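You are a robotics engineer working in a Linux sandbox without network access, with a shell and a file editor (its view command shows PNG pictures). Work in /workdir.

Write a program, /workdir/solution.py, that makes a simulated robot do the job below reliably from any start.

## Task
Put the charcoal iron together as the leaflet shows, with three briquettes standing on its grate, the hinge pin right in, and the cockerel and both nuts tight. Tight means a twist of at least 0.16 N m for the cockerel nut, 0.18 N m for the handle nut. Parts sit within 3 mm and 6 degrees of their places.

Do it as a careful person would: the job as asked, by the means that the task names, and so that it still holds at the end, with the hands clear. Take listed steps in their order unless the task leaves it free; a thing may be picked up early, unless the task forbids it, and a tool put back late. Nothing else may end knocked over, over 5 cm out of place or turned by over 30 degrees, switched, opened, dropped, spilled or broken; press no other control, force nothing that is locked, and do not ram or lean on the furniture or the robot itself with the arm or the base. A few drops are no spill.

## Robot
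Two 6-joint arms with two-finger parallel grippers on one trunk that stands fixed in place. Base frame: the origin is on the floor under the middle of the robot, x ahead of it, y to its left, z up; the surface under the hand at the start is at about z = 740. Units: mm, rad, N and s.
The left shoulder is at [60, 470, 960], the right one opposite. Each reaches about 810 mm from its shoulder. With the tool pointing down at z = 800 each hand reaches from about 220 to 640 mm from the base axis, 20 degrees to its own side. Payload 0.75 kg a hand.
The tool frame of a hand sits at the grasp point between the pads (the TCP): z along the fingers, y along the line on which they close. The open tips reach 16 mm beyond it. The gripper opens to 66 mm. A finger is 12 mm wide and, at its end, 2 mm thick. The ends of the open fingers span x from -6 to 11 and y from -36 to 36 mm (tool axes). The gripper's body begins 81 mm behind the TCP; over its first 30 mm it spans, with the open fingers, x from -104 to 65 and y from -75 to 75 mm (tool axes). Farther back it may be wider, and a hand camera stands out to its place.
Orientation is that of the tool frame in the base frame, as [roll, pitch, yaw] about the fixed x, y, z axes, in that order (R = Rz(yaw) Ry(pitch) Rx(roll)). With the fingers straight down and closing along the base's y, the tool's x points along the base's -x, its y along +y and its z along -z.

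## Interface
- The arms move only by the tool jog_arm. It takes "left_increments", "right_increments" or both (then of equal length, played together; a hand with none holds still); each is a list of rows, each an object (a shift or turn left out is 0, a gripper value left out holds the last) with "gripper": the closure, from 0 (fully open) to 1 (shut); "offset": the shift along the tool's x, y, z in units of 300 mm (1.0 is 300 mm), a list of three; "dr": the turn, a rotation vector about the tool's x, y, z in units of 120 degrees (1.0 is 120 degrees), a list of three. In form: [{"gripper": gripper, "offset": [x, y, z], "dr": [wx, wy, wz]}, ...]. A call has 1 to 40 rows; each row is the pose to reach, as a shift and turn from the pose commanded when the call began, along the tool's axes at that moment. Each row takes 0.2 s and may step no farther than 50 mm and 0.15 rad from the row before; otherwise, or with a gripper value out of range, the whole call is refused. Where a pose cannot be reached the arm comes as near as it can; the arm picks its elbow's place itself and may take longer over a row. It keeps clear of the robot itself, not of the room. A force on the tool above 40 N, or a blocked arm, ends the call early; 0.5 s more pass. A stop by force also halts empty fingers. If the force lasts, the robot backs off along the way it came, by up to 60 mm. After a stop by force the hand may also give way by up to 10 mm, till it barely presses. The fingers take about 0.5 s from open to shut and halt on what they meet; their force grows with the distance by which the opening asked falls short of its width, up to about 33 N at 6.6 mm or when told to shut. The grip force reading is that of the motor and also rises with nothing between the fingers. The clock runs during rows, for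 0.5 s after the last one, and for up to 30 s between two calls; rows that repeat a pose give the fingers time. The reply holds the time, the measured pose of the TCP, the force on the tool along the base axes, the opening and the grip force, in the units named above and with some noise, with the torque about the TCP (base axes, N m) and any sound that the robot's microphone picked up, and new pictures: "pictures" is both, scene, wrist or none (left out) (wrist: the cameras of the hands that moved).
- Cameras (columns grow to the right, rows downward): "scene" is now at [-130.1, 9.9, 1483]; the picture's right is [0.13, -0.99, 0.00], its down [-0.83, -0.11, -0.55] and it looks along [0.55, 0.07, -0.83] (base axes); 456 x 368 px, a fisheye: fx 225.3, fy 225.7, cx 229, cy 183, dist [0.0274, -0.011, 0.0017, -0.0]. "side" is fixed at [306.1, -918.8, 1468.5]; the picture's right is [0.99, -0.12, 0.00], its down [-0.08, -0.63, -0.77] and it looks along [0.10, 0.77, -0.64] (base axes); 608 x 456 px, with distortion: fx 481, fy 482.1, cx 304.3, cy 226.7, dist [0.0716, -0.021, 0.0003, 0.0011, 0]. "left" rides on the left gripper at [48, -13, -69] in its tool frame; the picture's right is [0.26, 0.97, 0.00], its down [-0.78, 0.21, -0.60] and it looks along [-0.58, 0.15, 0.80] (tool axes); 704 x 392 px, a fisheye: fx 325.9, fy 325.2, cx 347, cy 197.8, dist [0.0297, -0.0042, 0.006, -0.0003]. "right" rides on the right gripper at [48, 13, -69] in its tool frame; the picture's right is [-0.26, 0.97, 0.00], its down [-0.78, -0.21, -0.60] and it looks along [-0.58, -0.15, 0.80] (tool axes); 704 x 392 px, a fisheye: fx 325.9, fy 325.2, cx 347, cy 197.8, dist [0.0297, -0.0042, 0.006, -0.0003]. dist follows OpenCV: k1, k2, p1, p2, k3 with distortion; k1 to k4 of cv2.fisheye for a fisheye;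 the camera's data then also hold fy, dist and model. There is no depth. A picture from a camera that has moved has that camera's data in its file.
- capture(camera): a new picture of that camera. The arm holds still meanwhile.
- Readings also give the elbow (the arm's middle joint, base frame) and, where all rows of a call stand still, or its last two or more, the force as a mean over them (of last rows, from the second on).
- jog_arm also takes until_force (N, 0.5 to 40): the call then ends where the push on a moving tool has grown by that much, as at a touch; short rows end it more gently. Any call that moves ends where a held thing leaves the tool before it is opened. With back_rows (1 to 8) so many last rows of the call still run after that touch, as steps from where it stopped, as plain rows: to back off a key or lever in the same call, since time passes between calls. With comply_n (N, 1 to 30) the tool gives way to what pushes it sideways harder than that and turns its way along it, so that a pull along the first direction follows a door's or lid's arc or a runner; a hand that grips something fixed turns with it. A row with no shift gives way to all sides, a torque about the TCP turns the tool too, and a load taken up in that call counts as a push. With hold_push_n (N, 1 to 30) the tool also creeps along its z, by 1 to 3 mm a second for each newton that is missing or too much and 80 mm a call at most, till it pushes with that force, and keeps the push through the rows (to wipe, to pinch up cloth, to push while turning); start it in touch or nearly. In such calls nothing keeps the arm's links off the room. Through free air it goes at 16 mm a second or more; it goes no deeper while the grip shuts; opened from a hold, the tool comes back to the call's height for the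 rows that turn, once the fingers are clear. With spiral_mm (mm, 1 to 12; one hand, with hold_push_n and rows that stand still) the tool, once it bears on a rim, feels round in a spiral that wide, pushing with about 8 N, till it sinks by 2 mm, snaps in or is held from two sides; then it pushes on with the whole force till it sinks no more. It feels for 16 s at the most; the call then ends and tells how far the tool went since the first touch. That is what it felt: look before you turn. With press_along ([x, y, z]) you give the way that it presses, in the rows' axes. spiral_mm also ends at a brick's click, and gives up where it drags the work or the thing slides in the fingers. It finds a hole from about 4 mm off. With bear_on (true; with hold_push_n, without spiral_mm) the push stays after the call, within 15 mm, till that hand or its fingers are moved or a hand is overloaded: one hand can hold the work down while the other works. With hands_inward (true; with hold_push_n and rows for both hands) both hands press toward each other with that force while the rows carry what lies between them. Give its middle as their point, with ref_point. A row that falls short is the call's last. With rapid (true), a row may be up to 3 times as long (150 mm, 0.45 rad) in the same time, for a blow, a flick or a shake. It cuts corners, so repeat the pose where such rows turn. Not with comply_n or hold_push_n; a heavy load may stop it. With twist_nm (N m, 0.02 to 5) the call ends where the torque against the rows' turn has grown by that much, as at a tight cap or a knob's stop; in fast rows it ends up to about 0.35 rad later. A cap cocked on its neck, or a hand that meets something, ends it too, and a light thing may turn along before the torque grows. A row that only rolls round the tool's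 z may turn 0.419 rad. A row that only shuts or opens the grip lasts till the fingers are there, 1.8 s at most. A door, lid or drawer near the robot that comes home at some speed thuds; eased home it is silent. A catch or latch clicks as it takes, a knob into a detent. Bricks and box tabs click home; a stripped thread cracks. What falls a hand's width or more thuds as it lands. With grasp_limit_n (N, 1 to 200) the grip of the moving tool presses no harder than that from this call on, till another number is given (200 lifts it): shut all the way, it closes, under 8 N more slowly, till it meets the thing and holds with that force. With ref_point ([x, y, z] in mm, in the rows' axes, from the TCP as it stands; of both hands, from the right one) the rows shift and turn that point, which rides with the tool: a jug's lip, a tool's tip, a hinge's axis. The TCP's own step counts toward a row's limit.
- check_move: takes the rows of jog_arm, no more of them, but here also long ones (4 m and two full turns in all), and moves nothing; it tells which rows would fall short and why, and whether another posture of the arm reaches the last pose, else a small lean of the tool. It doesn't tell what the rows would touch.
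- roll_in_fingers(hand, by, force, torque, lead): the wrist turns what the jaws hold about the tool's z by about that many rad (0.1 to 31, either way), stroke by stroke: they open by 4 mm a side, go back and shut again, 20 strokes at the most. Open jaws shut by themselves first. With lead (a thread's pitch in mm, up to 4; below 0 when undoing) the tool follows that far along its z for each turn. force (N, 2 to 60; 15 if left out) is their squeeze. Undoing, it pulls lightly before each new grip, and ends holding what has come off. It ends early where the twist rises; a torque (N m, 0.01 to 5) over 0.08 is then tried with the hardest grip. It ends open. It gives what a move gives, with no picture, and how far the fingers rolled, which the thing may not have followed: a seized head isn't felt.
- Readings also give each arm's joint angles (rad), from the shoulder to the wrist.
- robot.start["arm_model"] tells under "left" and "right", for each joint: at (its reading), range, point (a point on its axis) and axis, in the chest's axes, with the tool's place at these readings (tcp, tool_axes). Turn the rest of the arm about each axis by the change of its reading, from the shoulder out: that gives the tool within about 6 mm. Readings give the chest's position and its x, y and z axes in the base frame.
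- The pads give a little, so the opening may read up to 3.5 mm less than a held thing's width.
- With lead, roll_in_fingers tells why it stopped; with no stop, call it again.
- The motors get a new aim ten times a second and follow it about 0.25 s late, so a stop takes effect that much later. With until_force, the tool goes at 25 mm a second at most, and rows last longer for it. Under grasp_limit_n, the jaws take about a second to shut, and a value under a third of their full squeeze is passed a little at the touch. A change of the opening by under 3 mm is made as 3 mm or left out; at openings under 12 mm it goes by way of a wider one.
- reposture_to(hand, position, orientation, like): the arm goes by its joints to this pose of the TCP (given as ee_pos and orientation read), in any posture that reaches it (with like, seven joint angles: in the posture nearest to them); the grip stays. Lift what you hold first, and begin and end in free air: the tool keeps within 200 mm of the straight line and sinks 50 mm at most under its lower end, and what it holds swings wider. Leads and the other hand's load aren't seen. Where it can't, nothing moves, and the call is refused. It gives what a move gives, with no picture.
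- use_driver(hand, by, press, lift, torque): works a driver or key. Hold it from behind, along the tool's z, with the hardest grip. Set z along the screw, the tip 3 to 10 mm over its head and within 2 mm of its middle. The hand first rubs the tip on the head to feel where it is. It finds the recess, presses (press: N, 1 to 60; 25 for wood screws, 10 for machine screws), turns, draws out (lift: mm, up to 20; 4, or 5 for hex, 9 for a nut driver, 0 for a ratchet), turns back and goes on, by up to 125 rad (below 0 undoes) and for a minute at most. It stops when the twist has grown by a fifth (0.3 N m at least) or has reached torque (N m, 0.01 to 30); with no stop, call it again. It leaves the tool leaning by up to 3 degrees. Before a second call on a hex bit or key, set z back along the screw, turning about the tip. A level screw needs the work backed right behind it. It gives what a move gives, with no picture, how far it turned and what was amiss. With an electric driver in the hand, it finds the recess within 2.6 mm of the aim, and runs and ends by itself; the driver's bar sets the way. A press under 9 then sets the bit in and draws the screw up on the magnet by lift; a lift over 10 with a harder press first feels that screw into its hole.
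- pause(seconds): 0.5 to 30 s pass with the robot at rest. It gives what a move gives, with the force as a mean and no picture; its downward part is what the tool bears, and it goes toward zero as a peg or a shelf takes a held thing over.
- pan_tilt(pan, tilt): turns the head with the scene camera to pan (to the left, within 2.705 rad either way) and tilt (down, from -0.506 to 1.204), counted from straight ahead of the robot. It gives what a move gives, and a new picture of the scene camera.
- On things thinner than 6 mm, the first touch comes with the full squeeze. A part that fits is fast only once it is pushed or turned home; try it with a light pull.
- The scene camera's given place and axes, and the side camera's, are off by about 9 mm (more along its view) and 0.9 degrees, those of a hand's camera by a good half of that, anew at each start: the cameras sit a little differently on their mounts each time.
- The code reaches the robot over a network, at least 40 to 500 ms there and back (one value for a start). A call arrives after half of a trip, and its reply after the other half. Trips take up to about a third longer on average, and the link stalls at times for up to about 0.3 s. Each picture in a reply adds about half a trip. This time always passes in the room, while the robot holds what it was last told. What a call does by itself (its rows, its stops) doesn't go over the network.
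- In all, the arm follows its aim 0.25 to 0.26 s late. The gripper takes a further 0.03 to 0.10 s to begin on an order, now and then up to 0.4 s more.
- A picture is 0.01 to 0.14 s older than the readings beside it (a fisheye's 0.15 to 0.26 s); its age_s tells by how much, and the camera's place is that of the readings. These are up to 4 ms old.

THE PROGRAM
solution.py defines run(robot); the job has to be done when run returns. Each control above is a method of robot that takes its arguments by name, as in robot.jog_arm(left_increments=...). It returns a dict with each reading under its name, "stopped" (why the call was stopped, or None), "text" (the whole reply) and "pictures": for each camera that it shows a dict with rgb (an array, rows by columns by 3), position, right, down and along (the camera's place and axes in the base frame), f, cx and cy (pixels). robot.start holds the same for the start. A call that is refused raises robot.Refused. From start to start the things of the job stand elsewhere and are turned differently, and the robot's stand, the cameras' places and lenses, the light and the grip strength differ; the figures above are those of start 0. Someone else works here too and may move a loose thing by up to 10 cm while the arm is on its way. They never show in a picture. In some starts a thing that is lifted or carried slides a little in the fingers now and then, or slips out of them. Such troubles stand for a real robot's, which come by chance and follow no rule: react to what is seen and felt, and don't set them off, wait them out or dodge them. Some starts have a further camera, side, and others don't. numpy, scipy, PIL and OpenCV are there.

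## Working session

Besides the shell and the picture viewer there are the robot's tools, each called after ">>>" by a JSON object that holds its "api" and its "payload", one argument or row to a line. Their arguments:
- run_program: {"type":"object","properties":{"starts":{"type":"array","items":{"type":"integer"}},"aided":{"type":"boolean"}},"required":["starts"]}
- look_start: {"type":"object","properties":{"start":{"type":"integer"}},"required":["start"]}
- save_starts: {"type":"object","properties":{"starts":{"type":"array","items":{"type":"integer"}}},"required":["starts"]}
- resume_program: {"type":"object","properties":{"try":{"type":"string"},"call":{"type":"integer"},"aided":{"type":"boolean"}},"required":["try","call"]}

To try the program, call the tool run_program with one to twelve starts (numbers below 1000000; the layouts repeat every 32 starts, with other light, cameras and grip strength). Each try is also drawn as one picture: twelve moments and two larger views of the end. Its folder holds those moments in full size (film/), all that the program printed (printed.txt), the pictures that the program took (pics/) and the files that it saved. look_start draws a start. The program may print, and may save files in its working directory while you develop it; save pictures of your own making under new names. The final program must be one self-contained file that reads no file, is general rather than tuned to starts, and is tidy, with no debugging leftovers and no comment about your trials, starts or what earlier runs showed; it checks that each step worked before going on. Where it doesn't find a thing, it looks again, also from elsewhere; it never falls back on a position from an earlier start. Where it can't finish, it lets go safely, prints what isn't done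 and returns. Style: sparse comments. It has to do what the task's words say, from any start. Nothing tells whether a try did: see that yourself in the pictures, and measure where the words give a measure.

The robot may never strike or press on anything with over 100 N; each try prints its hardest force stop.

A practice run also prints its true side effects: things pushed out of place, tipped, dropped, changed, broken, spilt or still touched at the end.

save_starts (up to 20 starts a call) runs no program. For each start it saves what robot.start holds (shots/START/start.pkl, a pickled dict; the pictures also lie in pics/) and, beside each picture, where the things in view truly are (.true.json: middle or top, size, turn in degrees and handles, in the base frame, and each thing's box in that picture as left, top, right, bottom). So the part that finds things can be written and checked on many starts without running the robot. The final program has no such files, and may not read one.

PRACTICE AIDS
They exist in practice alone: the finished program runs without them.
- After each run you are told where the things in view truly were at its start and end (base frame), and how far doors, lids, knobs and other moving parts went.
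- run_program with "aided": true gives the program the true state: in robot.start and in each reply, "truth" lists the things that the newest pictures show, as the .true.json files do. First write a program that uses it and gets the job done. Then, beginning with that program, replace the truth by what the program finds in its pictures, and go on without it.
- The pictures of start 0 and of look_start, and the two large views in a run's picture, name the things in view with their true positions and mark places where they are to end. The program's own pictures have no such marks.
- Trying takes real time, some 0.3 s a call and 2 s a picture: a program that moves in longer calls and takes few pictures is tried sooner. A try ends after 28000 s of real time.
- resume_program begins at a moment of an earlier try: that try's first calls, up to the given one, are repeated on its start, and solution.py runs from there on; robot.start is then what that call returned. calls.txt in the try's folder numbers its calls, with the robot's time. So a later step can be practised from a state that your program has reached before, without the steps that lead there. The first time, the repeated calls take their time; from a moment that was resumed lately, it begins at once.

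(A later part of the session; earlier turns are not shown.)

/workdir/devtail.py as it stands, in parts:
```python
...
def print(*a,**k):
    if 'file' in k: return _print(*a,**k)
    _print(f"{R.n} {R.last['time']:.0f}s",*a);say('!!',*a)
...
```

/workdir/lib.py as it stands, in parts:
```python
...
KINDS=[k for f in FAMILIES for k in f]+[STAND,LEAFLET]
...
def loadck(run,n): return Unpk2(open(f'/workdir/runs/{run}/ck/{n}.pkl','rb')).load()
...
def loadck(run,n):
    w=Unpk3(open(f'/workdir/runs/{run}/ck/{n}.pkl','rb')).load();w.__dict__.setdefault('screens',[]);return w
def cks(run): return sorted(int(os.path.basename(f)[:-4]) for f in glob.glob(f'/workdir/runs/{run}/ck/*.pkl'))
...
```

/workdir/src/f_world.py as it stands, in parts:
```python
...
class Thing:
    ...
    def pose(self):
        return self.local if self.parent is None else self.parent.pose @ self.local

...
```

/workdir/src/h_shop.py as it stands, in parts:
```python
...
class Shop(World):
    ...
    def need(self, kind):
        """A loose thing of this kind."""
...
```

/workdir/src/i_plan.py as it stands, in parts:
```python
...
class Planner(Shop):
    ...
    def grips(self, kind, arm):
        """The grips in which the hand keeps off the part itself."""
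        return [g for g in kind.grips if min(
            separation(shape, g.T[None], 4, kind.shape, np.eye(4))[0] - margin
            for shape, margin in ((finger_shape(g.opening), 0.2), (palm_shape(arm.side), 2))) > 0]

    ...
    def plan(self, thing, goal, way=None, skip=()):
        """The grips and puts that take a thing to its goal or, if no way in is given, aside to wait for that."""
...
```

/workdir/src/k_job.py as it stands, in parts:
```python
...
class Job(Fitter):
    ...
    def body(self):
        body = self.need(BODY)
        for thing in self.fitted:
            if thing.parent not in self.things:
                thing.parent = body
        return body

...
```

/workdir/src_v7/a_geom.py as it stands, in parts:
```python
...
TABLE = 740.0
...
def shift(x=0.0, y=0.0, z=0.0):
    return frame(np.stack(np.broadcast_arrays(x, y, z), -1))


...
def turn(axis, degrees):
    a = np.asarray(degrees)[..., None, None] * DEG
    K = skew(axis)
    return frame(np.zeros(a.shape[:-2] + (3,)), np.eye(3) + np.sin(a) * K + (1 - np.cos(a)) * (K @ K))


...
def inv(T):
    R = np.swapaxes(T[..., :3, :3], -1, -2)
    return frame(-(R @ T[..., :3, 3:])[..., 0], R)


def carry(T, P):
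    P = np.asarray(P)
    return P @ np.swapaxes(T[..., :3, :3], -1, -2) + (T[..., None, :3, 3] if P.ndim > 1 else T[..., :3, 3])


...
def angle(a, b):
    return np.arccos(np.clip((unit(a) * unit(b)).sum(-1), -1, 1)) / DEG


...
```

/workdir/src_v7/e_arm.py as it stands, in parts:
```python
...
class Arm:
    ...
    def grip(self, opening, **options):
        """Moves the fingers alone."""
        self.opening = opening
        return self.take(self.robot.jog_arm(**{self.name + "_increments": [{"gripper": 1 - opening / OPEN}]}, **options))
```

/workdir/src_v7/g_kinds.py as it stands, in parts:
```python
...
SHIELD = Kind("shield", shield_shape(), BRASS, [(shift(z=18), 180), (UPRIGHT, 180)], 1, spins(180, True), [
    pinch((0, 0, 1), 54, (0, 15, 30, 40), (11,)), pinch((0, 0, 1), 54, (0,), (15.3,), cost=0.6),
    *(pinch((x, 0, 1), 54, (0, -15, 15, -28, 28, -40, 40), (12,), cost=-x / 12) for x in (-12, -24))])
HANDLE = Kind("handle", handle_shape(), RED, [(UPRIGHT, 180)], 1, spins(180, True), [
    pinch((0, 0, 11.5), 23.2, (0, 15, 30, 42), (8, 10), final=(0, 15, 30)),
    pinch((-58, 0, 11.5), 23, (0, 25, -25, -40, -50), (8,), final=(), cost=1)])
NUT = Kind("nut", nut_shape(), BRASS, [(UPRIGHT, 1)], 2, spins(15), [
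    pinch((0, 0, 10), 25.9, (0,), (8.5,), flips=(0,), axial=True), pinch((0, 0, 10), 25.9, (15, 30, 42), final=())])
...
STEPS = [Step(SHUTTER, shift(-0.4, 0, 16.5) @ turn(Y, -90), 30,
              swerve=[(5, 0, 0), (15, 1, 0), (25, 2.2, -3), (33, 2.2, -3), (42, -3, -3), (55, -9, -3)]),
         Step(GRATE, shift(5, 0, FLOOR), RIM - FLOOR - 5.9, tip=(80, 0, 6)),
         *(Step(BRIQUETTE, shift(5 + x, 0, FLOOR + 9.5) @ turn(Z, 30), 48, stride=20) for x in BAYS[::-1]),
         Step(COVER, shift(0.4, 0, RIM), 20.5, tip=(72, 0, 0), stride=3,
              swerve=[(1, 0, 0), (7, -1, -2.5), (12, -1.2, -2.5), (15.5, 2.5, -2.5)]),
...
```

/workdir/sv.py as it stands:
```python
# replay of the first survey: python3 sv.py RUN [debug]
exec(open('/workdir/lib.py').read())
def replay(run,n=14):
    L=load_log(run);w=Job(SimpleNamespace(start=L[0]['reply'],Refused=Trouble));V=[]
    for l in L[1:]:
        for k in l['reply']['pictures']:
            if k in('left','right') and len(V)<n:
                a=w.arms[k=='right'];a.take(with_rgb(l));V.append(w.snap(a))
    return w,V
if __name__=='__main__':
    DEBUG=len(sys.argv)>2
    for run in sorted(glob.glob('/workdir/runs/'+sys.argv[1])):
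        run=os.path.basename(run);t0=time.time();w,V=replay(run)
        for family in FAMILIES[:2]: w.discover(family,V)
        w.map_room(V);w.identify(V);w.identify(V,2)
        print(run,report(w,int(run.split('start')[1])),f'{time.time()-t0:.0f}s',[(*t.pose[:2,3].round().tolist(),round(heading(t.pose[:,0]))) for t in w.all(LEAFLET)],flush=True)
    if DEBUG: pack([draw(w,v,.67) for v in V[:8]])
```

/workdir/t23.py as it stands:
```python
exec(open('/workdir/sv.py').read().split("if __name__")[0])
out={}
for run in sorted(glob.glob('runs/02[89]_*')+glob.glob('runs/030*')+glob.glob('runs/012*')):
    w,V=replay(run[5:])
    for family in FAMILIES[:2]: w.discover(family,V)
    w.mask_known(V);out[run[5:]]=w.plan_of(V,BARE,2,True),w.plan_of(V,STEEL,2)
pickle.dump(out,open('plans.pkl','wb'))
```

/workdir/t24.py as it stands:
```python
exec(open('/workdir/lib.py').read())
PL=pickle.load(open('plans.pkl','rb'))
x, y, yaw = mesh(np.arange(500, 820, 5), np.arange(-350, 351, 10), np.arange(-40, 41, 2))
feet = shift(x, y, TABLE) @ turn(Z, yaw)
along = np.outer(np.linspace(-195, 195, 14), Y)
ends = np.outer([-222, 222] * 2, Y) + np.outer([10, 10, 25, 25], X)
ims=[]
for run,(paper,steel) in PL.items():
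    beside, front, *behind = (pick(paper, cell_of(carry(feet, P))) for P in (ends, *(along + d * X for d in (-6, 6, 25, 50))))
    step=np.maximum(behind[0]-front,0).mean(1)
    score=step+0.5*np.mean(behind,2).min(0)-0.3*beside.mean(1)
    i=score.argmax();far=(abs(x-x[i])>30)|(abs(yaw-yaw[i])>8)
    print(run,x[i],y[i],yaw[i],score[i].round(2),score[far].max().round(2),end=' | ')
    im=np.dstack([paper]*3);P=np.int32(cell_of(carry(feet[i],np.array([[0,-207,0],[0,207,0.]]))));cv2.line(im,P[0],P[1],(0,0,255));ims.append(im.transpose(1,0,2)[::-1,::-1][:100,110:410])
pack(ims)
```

View /workdir/v/a.png

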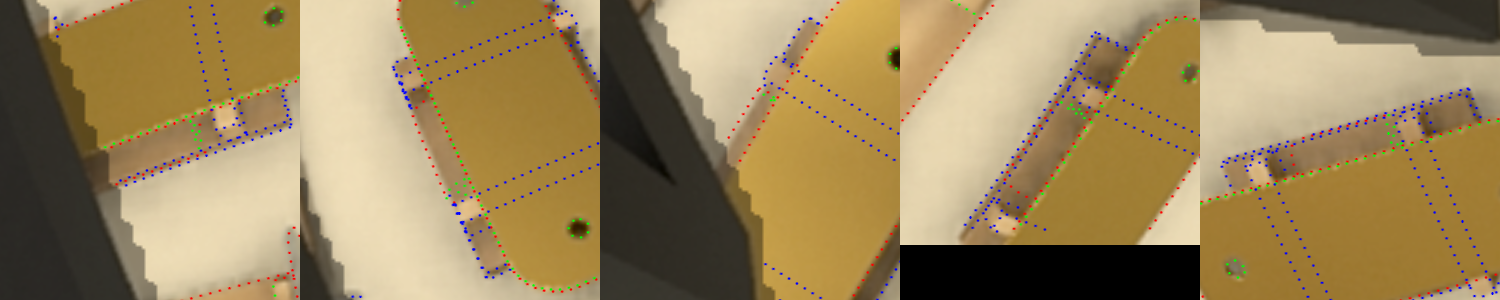

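```bash
cd /workdir && export OMP_NUM_THREADS=1; cat > t25.py <<'E'
exec(open('/workdir/lib.py').read())
def show(c): return ' '.join(f"{l.arm.name[0]}{angle((l.pose@l.grip.T)[:3,2],-Z):.0f}@{carry(l.pose,t.shape.centre).round().astype(int)}" for l in c) if c else 'NONE'
def cknum(run,k):
    for n in cks(run):
        w=loadck(run,n)
        if len(w.fitted)==k and not any(a.held for a in w.arms): return w
class Unpk3(Unpk3):
    def persistent_load(s,p): return KINDS[0].grips[0] if p[0]=='G' else super().persistent_load(p)
rng=np.random.default_rng(0)
for k,kind in ((14,NUT),(13,HANDLE),(10,SHIELD)):
    w=cknum('030_start159',k);w.fallen={kind};t=w.need(kind);step=STEPS[k];body=w.body()
    for rest,_ in kind.tumbles or kind.rests[1:]*2:
        for xy in ((520,-280),(420,260),(560,0)):
            t.local=shift(*xy,TABLE)@turn(Z,rng.uniform(0,360))@rest;t0=time.time()
            goal=body.pose@step.seat;c=w.plan(t,goal,body.pose@step.way@inv(goal));print(kind.name,rest[2,:3].round(1),show(c),f'{time.time()-t0:.0f}s',flush=True)
w=loadck('030_start134',554);w.fallen=set();t=w.need(SHIELD);step=STEPS[10];body=w.body();goal=body.pose@step.seat;c=w.plan(t,goal,body.pose@step.way@inv(goal));print(show(c),c and c[0].grip.T[:3,3])
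w=loadck('030_start134',542);w.fallen=set();t=w.need(SHIELD);step=STEPS[10];body=w.body();goal=body.pose@step.seat;c=w.plan(t,goal,body.pose@step.way@inv(goal));print(show(c),c and c[0].grip.T[:3,3])
w=loadck('030_start148',702);w.fallen=set();t=w.need(SHIELD);step=STEPS[10];body=w.body();goal=body.pose@step.seat;c=w.plan(t,goal,body.pose@step.way@inv(goal));print(show(c),c and c[0].grip.T[:3,3])
E
python3 t25.py; ls plans.pkl && python3 t24.py
```

```text
nut [0. 1. 0.] r48@[ 520 -280  753] r42@[ 520 -300  747] r0@[ 520 -300  747] r0@[ 327 -126  912] 1s
nut [0. 1. 0.] l48@[420 260 753] l42@[280 120 747] r15@[280 120 747] r15@[ 520 -240  747] r0@[ 520 -240  747] r0@[ 327 -126  912] 1s
nut [0. 1. 0.] l44@[560   0 753] l42@[460  60 753] r48@[460  60 753] r42@[ 520 -240  747] r0@[ 520 -240  747] r0@[ 327 -126  912] 1s
nut [0.  0.7 0.7] r48@[ 520 -280  751] r0@[ 327 -126  912] 0s
nut [0.  0.7 0.7] l20@[420 260 751] l30@[280 120 747] r15@[280 120 747] r15@[ 520 -240  747] r0@[ 520 -240  747] r0@[ 327 -126  912] 1s
nut [0.  0.7 0.7] r48@[560   0 751] r0@[ 327 -126  912] 0s
nut [ 0.  0. -1.] r48@[ 520 -280  747] r42@[ 520 -300  753] r48@[ 520 -300  753] r42@[ 520 -300  747] r0@[ 520 -300  747] r0@[ 327 -126  912] 1s
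nut [ 0.  0. -1.] l48@[420 260 747] l42@[340 180 753] r50@[340 180 753] r42@[ 520 -240  747] r0@[ 520 -240  747] r0@[ 327 -126  912] 1s
nut [ 0.  0. -1.] l48@[560   0 747] l42@[460  60 753] r48@[460  60 753] r42@[ 520 -240  747] r0@[ 520 -240  747] r0@[ 327 -126  912] 1s
handle [-1.  0.  0.] r60@[ 520 -280  812] r30@[320 -71 894] 0s
handle [-1.  0.  0.] l60@[420 260 812] l30@[320 -71 894] 0s
handle [-1.  0.  0.] r60@[560   0 812] r30@[320 -71 894] 0s
handle [0. 1. 0.] r40@[ 520 -280  752] r50@[ 520 -270  812] r60@[ 520 -270  812] r30@[320 -71 894] 0s
handle [0. 1. 0.] l40@[420 260 752] l50@[430 270 812] l60@[430 270 812] l30@[320 -71 894] 0s
handle [0. 1. 0.] r40@[560   0 752] r50@[520  60 812] l60@[520  60 812] l30@[320 -71 894] 0s
shield [0. 0. 1.] r0@[ 520 -280  741] r0@[320 -70 843] 0s
shield [0. 0. 1.] l15@[420 260 741] l15@[320 -70 843] 0s
shield [0. 0. 1.] NONE 0s
shield [0. 0. 1.] r0@[ 520 -280  741] r0@[320 -70 843] 0s
shield [0. 0. 1.] l15@[420 260 741] l15@[320 -70 843] 0s
shield [0. 0. 1.] NONE 0s
r15@[ 644 -239  759] r15@[366 -10 842] [-41.39  -0.    11.71]
NONE None
r13@[ 550 -125  744] r15@[396  25 842] [-11.8    0.    18.47]ls: cannot access 'plans.pkl': No such file or directory
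```

View /workdir/v/a.png

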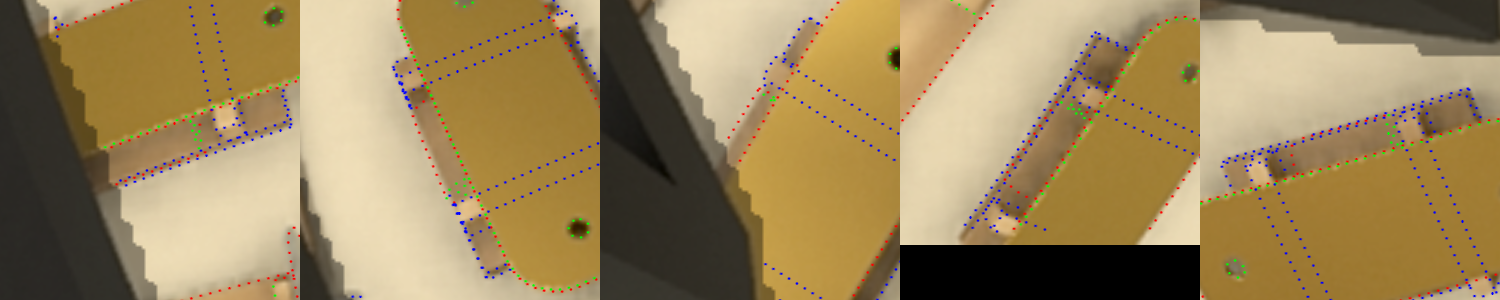

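```bash
cd /workdir && export OMP_NUM_THREADS=1; for i in $(seq 50); do [ -f plans.pkl ] && break; pgrep -f t23.py >/dev/null || break; sleep 5; done; ls plans.pkl && python3 t24.py
```

```text
plans.pkl
012_start1 690 40 0 1.25 0.52 | 012_start12 715 -30 2 1.2 0.52 | 012_start15 660 60 -2 1.22 0.52 | 012_start18 710 -190 -4 1.18 0.47 | 012_start2 695 -10 2 1.23 0.49 | 012_start23 685 -60 0 1.27 0.51 | 012_start27 780 90 0 1.08 0.54 | 012_start4 695 -70 2 1.22 0.5 | 012_start5 690 -20 -4 1.19 0.5 | 012_start6 750 90 4 1.17 0.51 | 012_start8 660 60 -8 1.2 0.5 | 012_start9 680 -40 0 1.24 0.5 | 028_start100 695 -60 2 1.04 0.51 | 028_start111 660 60 -2 1.25 0.52 | 028_start119 685 -60 0 1.18 0.49 | 028_start137 680 -30 0 1.2 0.52 | 029_start132 690 -60 2 1.24 0.5 | 029_start140 715 -40 2 1.2 0.58 | 029_start143 660 60 -2 1.06 0.5 | 029_start151 685 -50 0 1.17 0.49 | 030_start134 755 30 4 0.75 0.49 | 030_start148 760 70 2 1.0 0.58 | 030_start158 665 20 0 0.74 0.66 | 030_start159 705 -40 0 1.21 0.6 | 
```

View /workdir/v/a.png

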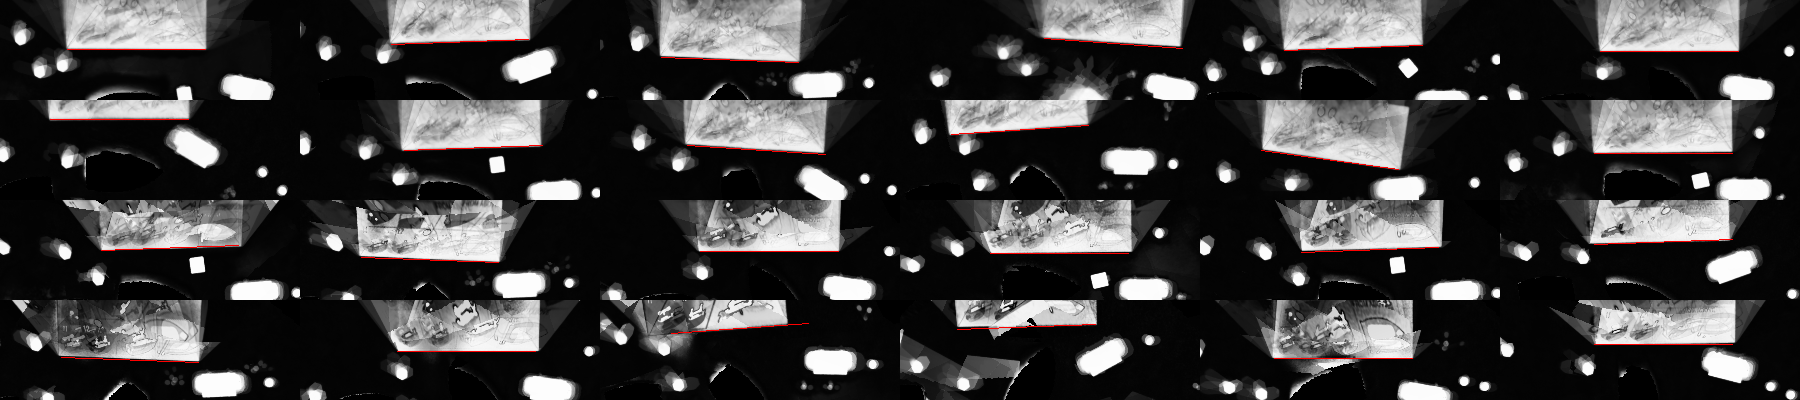

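```bash
cd /workdir && ls && wc -l src/*.py && cat src/f_world.py
```

```text
all6.sh
boxfit.py
calls.py
cam.py
dev.py
devtail.py
dry.py
dry0.txt
dry1.txt
dry_all.txt
dw
ed.py
ex0.py
kin.pkl
kin.py
lib.py
mk.sh
models.py
msgs.py
ob.pkl
par.json
pics
plans.pkl
plot.py
reach.py
rec.py
runs
sheet.py
shots
show.py
solution.py
speed.py
src
src_v1
src_v2
src_v3
src_v4
src_v5
src_v6
src_v7
start0
sv.py
sv1.txt
sv2.txt
t1.py
t10.py
t11.py
t12.py
t13.py
t14.py
t15.py
t16.py
t17.py
t18.py
t19.py
t2.py
t20.py
t21.py
t22.py
t23.py
t24.py
t25.py
t3.py
t4.py
t5.py
t6.py
t7.py
t8.py
t9.py
t_any.py
truth0.pkl
v
why.py
worlds
x1.py
x2.py
x3.py
   101 src/a_geom.py
   136 src/b_shape.py
   171 src/c_parts.py
   209 src/d_view.py
   239 src/e_arm.py
   325 src/f_world.py
   135 src/g_kinds.py
   269 src/h_shop.py
   289 src/i_plan.py
   177 src/j_hands.py
   484 src/k_job.py
  2535 total


# What is known of the things on the table

LIKELY = 0.42  # the least rating of a find
CELL = 3.0
GRID = np.stack(np.meshgrid(np.arange(201, 840, CELL), np.arange(-780, 780, CELL), TABLE), -1)[:, :, 0]


def cell_of(P):
    return (P[..., :2] - GRID[0, 0, :2]) / CELL


class Kind:
    """A sort of part: how it looks, how it can lie, which turns leave it the same, and how it can be held.

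    Each rest is a turn and the period of its heading. After a fall it may also lie in one of the tumbles,
    the first of which is a stop on the way to setting it upright.
    """

    def __init__(self, name, shape, tone, rests, count=1, same=(), grips=(), squeeze=40, weight=0.0, tumbles=()):
        self.name, self.shape, self.tone, self.count = name, shape, tone, count
        self.squeeze, self.weight = squeeze, weight
        middle = frame(shape.centre)
        self.same = np.array([middle @ S @ inv(middle) for S in same] or [np.eye(4)])
        self.grips = [g for group in grips for g in group]
        self.rests, self.tumbles = ([(self.laid(R), period) for R, period in ways] for ways in (rests, tumbles))

    def laid(self, R):
        coloured = self.shape.edges[self.shape.tone == self.tone, :2].reshape(-1, 3)
        T = frame(R=R[:3, :3]) @ frame(-(coloured.min(0) + coloured.max(0)) / 2)
        return shift(z=R[2, 3] - carry(T, self.shape.corners)[:, 2].min()) @ T


class Thing:
    """A part at a pose in the frame of its parent, which is an arm, another thing or, as None, the robot."""

    def __init__(self, kind, local, slot):
        self.kind, self.shape, self.local, self.slot = kind, kind.shape, local, slot
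        self.parent, self.grip, self.pads, self.misses, self.fumbles = None, None, None, 0, 0

    @property
    def pose(self):
        return self.local if self.parent is None else self.parent.pose @ self.local

    @property
    def centre(self):
        return carry(self.pose, self.shape.centre)

    @property
    def root(self):
        return self.parent.root if isinstance(self.parent, Thing) else self

    def doubt(self, mm, degrees):
        """A covariance in the thing's frame, given about its centre in the robot's axes or, if held, about the pads."""
        A = adjoint(inv(self.local) @ PAD if isinstance(self.parent, Arm) else inv(self.pose) @ frame(self.centre))
        return A @ spread(mm, degrees) @ A.T


class World:
    def __init__(self, robot):
        self.arms = Arm(robot, "left", 0), Arm(robot, "right", 12)
        self.things, self.screens, self.tints, self.fallen = [], [], {}, set()
        self.inland = np.full(GRID.shape[:2], 255, np.uint8)
        self.bounds = np.array([(0, -570, TABLE + 150), (690, 570, 2000)])
        self.P = np.zeros((24 + 6 * 24,) * 2)
        for arm in self.arms:
            self.P[arm.slot, arm.slot] = np.diag((np.array([1, 1, 1, 3, 3, 3]) * DEG) ** 2)
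            self.P[arm.mount_slot, arm.mount_slot] = spread((3, 3, 5.5), 0.3)

    def all(self, kind):
        return [t for t in self.things if t.kind is kind]

    def add(self, kind, pose, mm, degrees):
        taken = {t.slot.start for t in self.things}
        first = next(i for i in range(24, len(self.P), 6) if i not in taken)
        thing = Thing(kind, pose, slice(first, first + 6))
        self.things.append(thing)
        self.put(thing, None, pose, mm, degrees)
        return thing

    def put(self, thing, parent, local, mm, degrees):
        thing.parent, thing.local = parent, local
        self.P[thing.slot] = self.P[:, thing.slot] = 0
        self.loosen(thing, mm, degrees)

    def loosen(self, thing, mm, degrees):
        self.P[thing.slot, thing.slot] += thing.doubt(mm, degrees)

    def unsettle(self, thing, mm, degrees):
        """Allows for a thing having slid between the pads, or on the table."""
        if isinstance(thing.parent, Arm):
            self.loosen(thing, mm * np.array([1, 0.05, 1]), degrees * np.array([0.1, 1, 0.1 * (thing.kind is not COVER)]))
        else:
            self.loosen(thing.root, mm * np.array([1, 1, 0.1]), degrees * np.array([0.05, 0.05, 1]))

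    def jacobian(self, item, read=None):
        J = np.zeros((6, len(self.P)))
        if isinstance(item, Arm):
            J[:, item.slot] = item.jacobian((item.read if read is None else read) + item.offsets)
        elif item is not None:
            J = adjoint(inv(item.local)) @ self.jacobian(item.parent)
            J[:, item.slot] += np.eye(6)
        return J

    def correct(self, J, error, noise):
        gain = np.linalg.solve(J @ self.P @ J.T + noise, J @ self.P).T
        x = gain @ error
        self.P = self.P - gain @ (J @ self.P)
        self.P = (self.P + self.P.T) / 2
        for arm in self.arms:
            arm.offsets, arm.mount = arm.offsets + x[arm.slot], arm.mount @ twist(x[arm.mount_slot])
        for thing in self.things:
            thing.local = thing.local @ twist(x[thing.slot])

    def remember(self):
        return self.P.copy(), [(a, a.offsets, a.mount) for a in self.arms], [(t, t.local) for t in self.things]

    def restore(self, memory):
        self.P, self.things = memory[0].copy(), [t for t, _ in memory[2]]
        for arm, offsets, mount in memory[1]:
            arm.offsets, arm.mount = offsets, mount
        for thing, local in memory[2]:
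            thing.local = local

    # Seeing

    def camera(self, view):
        return forward(view.arm.side, view.read + view.arm.offsets) @ view.arm.mount

    def open_view(self, arm):
        """Prepares the newest picture of a hand, in which its own fingers tell where the camera sits."""
        view = View(arm.reply["pictures"][arm.name], self.tints.get(arm.name))
        self.tints[arm.name] = view.tint
        view.arm, view.read, view.seen = arm, arm.read, {}
        view.fingers = finger_shape(round(max(arm.gap, 0), 1))
        if arm.held is None and arm.gap > 60:
            J = np.zeros((6, len(self.P)))
            J[:, arm.mount_slot] = -adjoint(arm.mount)
            fit = view.seek(view.fingers, inv(arm.mount), J @ self.P @ J.T + spread(0.3, 0.05), pitch=8)
            if fit.score > 0.4 and fit.doubt < 25:
                self.correct(J, fit.error, fit.noise + spread(0.2, 0.3))
        view.whole = copy.copy(view)
        view.free = view.free * ~view.covered([(view.fingers, inv(arm.mount))], 0.9)
        return view

    def match(self, view, thing, mm=0.8, degrees=0.8, use=True):
        """Fits a thing in a picture, and learns from the fit if it is a good one."""
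        back = inv(self.camera(view))
        T = back @ thing.pose
        others = [(t.shape, t.pose) for t in self.things if t is not thing] + self.screens
        others = [(s, back @ U) for s, U in others if overlap(s, back @ U, thing.shape, T)]
        lens = view
        if thing.parent is view.arm:
            lens, others = view.whole, others + [(view.fingers, inv(view.arm.mount))]
        J = adjoint(inv(view.arm.mount)) @ self.jacobian(view.arm, view.read)
        J[:, view.arm.mount_slot] += np.eye(6)
        J = self.jacobian(thing) - adjoint(inv(T)) @ J
        S = J @ self.P @ J.T
        fit = lens.seek(thing.shape, T, S + thing.doubt(mm, degrees), others)
        loose = np.sqrt(np.trace(S[:3, :3])) > 12
        enough = fit.share > 0.15 + 0.3 * loose or (fit.count > 200 and not loose)
        fit.good = fit.score > 0.33 + 0.1 * loose and enough and fit.count > 25 and fit.doubt < 20
        if fit.good and use:
            def surprise():
                return fit.error @ np.linalg.solve(J @ self.P @ J.T + noise, fit.error)

            sight = thing.shape.centre - inv(T)[:3, 3]
            noise = fit.noise + thing.doubt(0.15 + 0.0005 * norm(sight), 0.1 + 6 / thing.shape.radius)
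            noise[:3, :3] += np.outer(sight, sight) * (0.001 + 0.14 / thing.shape.radius) ** 2
            noise += (thing.parent is view.arm) * thing.doubt((0.2, 0.4, 0.2), (0.6, 0.2, 0.6))
            noise *= max(0.6 / fit.score, 1) ** 2
            if surprise() > 25 and (thing.root is thing or thing.kind is COVER):
                self.unsettle(thing, 2 * mm, 2 * degrees)
            self.correct(J, fit.error, noise * max(surprise() / 15, 1) ** 2)
            view.seen[thing] = fit
        return fit

    def ground(self, kind, xy):
        """The height of what a thing at xy lies on, and whether it surely lies flat there."""
        for board in self.all(BOARD) if kind.shape.radius < 80 else ():
            beyond = (abs(carry(inv(board.pose), np.r_[xy, TABLE])[:2]) - [80, 125]).max()
            if beyond < kind.shape.radius:
                return TABLE + 8 * (beyond < 0), False
        return TABLE, kind not in (PIN, SHIELD, COCKEREL)

    def mask_known(self, views):
        for view in views:
            back = inv(self.camera(view))
            known = [(t.shape, back @ t.pose) for t in self.things if t.kind is not BOARD]
            view.unexplained = view.free * ~view.covered(known + [(PLATFORM, back)], 3)

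    def plan_of(self, views, tone, height, absent=False):
        """A map of the table: how well the pictures agree on a colour, or its absence, that no known thing explains."""
        like, weight = np.zeros(GRID.shape[:2]), np.full(GRID.shape[:2], 0.02)
        for view in views:
            Q = carry(inv(self.camera(view)), GRID + height * Z)
            uv = view.project(Q)
            w = view.shows(uv) * pick(view.unexplained, uv) * (300 / norm(Q, axis=2)) ** 3
            like += w * abs(absent - pick(view.like[tone], uv))
            weight += w
        return np.uint8(255 * like / weight)

    def map_room(self, views):
        """Finds the table's top and the leaflet that stands on it."""
        self.mask_known(views)
        bare, middle, options = self.plan_of(views, BARE, 0), shift(450), []
        for yaw in np.arange(-8, 8.1, 0.5):
            T = middle @ turn(Z, yaw) @ inv(middle)
            turned = np.pad(pick(bare, cell_of(carry(T, GRID))), ((1, 1), (0, 0)))
            along, across = np.gradient(turned[130:390, :60].mean(0)), np.gradient(turned[:, 40:170].mean(1))[1:-1]
            across *= abs(GRID[:, 0, 1]) > 480
            edges = GRID[0, along.argmax(), 0], GRID[across[:260].argmax(), 0, 1], GRID[260 + across[260:].argmin(), 0, 1]
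            options.append((2 * along.max() + np.ptp(across), edges, T))
        _, (front, right, left), T = max(options, key=lambda option: option[0])
        x, y, _ = carry(inv(T), GRID).transpose(2, 0, 1)
        self.inland = np.uint8(np.clip(np.min([x - front, y - right, left - y], 0), 0, 255))
        self.bounds = np.array([(0, right - 20, TABLE), (900, left + 20, 2000)])
        if left > shoulder(-1)[1] + 160:
            self.arms[0].low = LOW
        paper = self.plan_of(views, BARE, 2, absent=True)
        x, y, yaw = mesh(np.arange(500, 820, 5), np.arange(-350, 351, 10), np.arange(-40, 41, 2))
        feet = shift(x, y, TABLE) @ turn(Z, yaw)
        along = np.outer(np.linspace(-195, 195, 14), Y)
        ends = np.outer([-222, 222] * 2, Y) + np.outer([10, 10, 25, 25], X)
        beside, front, *behind = (pick(paper, cell_of(carry(feet, P))).mean(1)
                                  for P in (ends, *(along + d * X for d in (-8, 6, 25, 50))))
        score = np.min(behind, 0) - 0.6 * front - 0.2 * beside
        if score.max() > 0.2:
            self.add(LEAFLET, feet[score.argmax()], 0, 0)

    def clues(self, views, tone, size):
        """Places on the table, likeliest first, where something of this colour is not yet accounted for."""
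        height = 25 if tone == IRON else 13
        like = np.float32(self.plan_of(views, tone, height)) / 255
        like = np.where(self.inland > 9, like, cv2.blur(like * (self.inland > 9), (5, 5)))
        like = cv2.GaussianBlur(like, (0, 0), size / 4 / CELL) - cv2.GaussianBlur(like, (0, 0), size / CELL)
        if tone == STEEL:
            like += np.max([self.plan_of(views, BORE, z + board) for z in (SHORT, LONG) for board in (0, 8)], 0) / 255 \
                * (self.inland > 3)
        peaks = np.argwhere((like >= cv2.dilate(like, np.ones((int(size / CELL) | 1,) * 2))) & (like > 0.12))
        return [GRID[i] + height * Z for i in sorted(map(tuple, peaks), key=lambda i: -like[i])]

    def guesses(self, options, point, views):
        """Poses near a point, for kinds and their rests, that suit the pictures with the best look at it, best first."""
        def clearness(view):
            Q = carry(inv(self.camera(view)), point + np.c_[circle(0.7 * size, 12), np.zeros(12)])
            return view.shows(view.project(Q)).mean() ** 2 / norm(Q[0]) ** 2

        size = max(kind.shape.radius for kind, _ in options)
        found = []
        for view in sorted(views, key=clearness, reverse=True)[:2]:
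            camera = self.camera(view)
            back = inv(camera)
            unsure = np.sqrt(np.trace(self.P[view.arm.slot, view.arm.slot]))
            for kind, rests in options:
                radius = kind.shape.radius
                reach = view.f[0] * ((0.5 * radius + 6) / norm(point - camera[:3, 3]) + min(unsure, 0.06))
                best = []
                for rest, period in rests:
                    for yaw in np.arange(0, period, 10 if radius > 50 else 15):
                        T = shift(*point[:2], self.ground(kind, point[:2])[0]) @ turn(Z, yaw) @ rest
                        best += [(*hit, T) for hit in view.scan(kind.shape, back @ T, reach, keep=1)]
                for score, U, T in sorted(best, key=lambda b: -b[0])[:3]:
                    centre = carry(T, kind.shape.centre)
                    ray = camera[:3, :3] @ carry(U, kind.shape.centre)
                    moved = camera[:3, 3] + ray * (centre[2] - camera[2, 3]) / ray[2] - centre
                    found.append((score, kind, frame(moved) @ T, view))
        return [guess for score, *guess in sorted(found, key=lambda f: -f[0]) if score > 0.3]

    def try_guess(self, kind, pose, first, views):
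        """Adds a thing on trial and rates how well all the pictures bear it out."""
        flat = self.ground(kind, carry(pose, kind.shape.centre)[:2])[1]
        thing = self.add(kind, pose, (1, 1, 0.3 if flat else 3), (0.2, 0.2, 7) if flat else (6, 6, 8))
        camera = self.jacobian(first.arm, first.read)
        self.loosen(thing, (4 + np.sqrt(np.trace((camera @ self.P @ camera.T)[:3, :3]))) * np.array([1, 1, 0]), 0)
        fits = [self.match(first, thing)]
        thing.rating = 0.0
        if fits[0].good:
            rest = sorted(views, key=lambda v: (v.arm is not first.arm, norm(self.camera(v)[:3, 3] - thing.centre)))
            fits += [self.match(v, thing) for v in rest if v is not first]
            weights = np.array([f.count * f.share for f in fits])
            thing.rating = weights @ [f.score for f in fits] / (weights.sum() + 0.35 * kind.shape.radius)
            thing.rating *= all(t.shape.depth(carry(inv(t.pose), [thing.centre]))[0] > 0 for t in self.things if t is not thing)
        return thing

    def best_of(self, guesses, views):
        before, trials = self.remember(), [(0.0, None)]
        for guess in guesses:
            trials.append((self.try_guess(*guess, views).rating, guess))
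            self.restore(before)
        return max(trials, key=lambda trial: trial[0])

    def discover(self, kinds, views, patience=1):
        """Looks in the pictures for those of these kinds that are still missing, and takes the plainest first."""
        def missing():
            return [kind for kind in kinds if len(self.all(kind)) < kind.count]

        def taken(point):
            return any(t.shape.depth(carry(inv(t.pose), [point - 12 * Z]))[0] < 6 for t in self.things if t.kind.tone == tone)

        if not missing():
            return
        self.mask_known(views)
        tone, size = kinds[0].tone, min(np.ptp(kind.shape.corners, axis=0)[:2].min() for kind in missing())
        points = self.clues(views, tone, size)[:patience * (4 + 3 * len(kinds))]
        for needed in (0.6, LIKELY):
            likely = []
            for point in points:
                if missing() and not taken(point):
                    options = [(kind, kind.rests + kind.tumbles * (kind in self.fallen)) for kind in missing()]
                    rating, guess = self.best_of(self.guesses(options, point, views)[:6], views)
                    if DEBUG and guess: print('   ', point, guess[0].name, round(rating, 2))
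                    if rating > needed:
                        self.try_guess(*guess, views)
                    elif rating > LIKELY:
                        likely.append((rating, point))
            points = [point for _, point in sorted(likely, key=lambda trial: -trial[0])]


def overlap(a, A, b, B):
    """Whether shape a at A can hide some of shape b at B from the origin."""
    p, q = carry(A, a.centre), carry(B, b.centre)
    wide = np.arcsin(min(a.radius / norm(p), 1)) + np.arcsin(min(b.radius / norm(q), 1))
    return norm(p) - a.radius < norm(q) + b.radius and (angle(p, q) * DEG < wide or norm(p) < a.radius)
```

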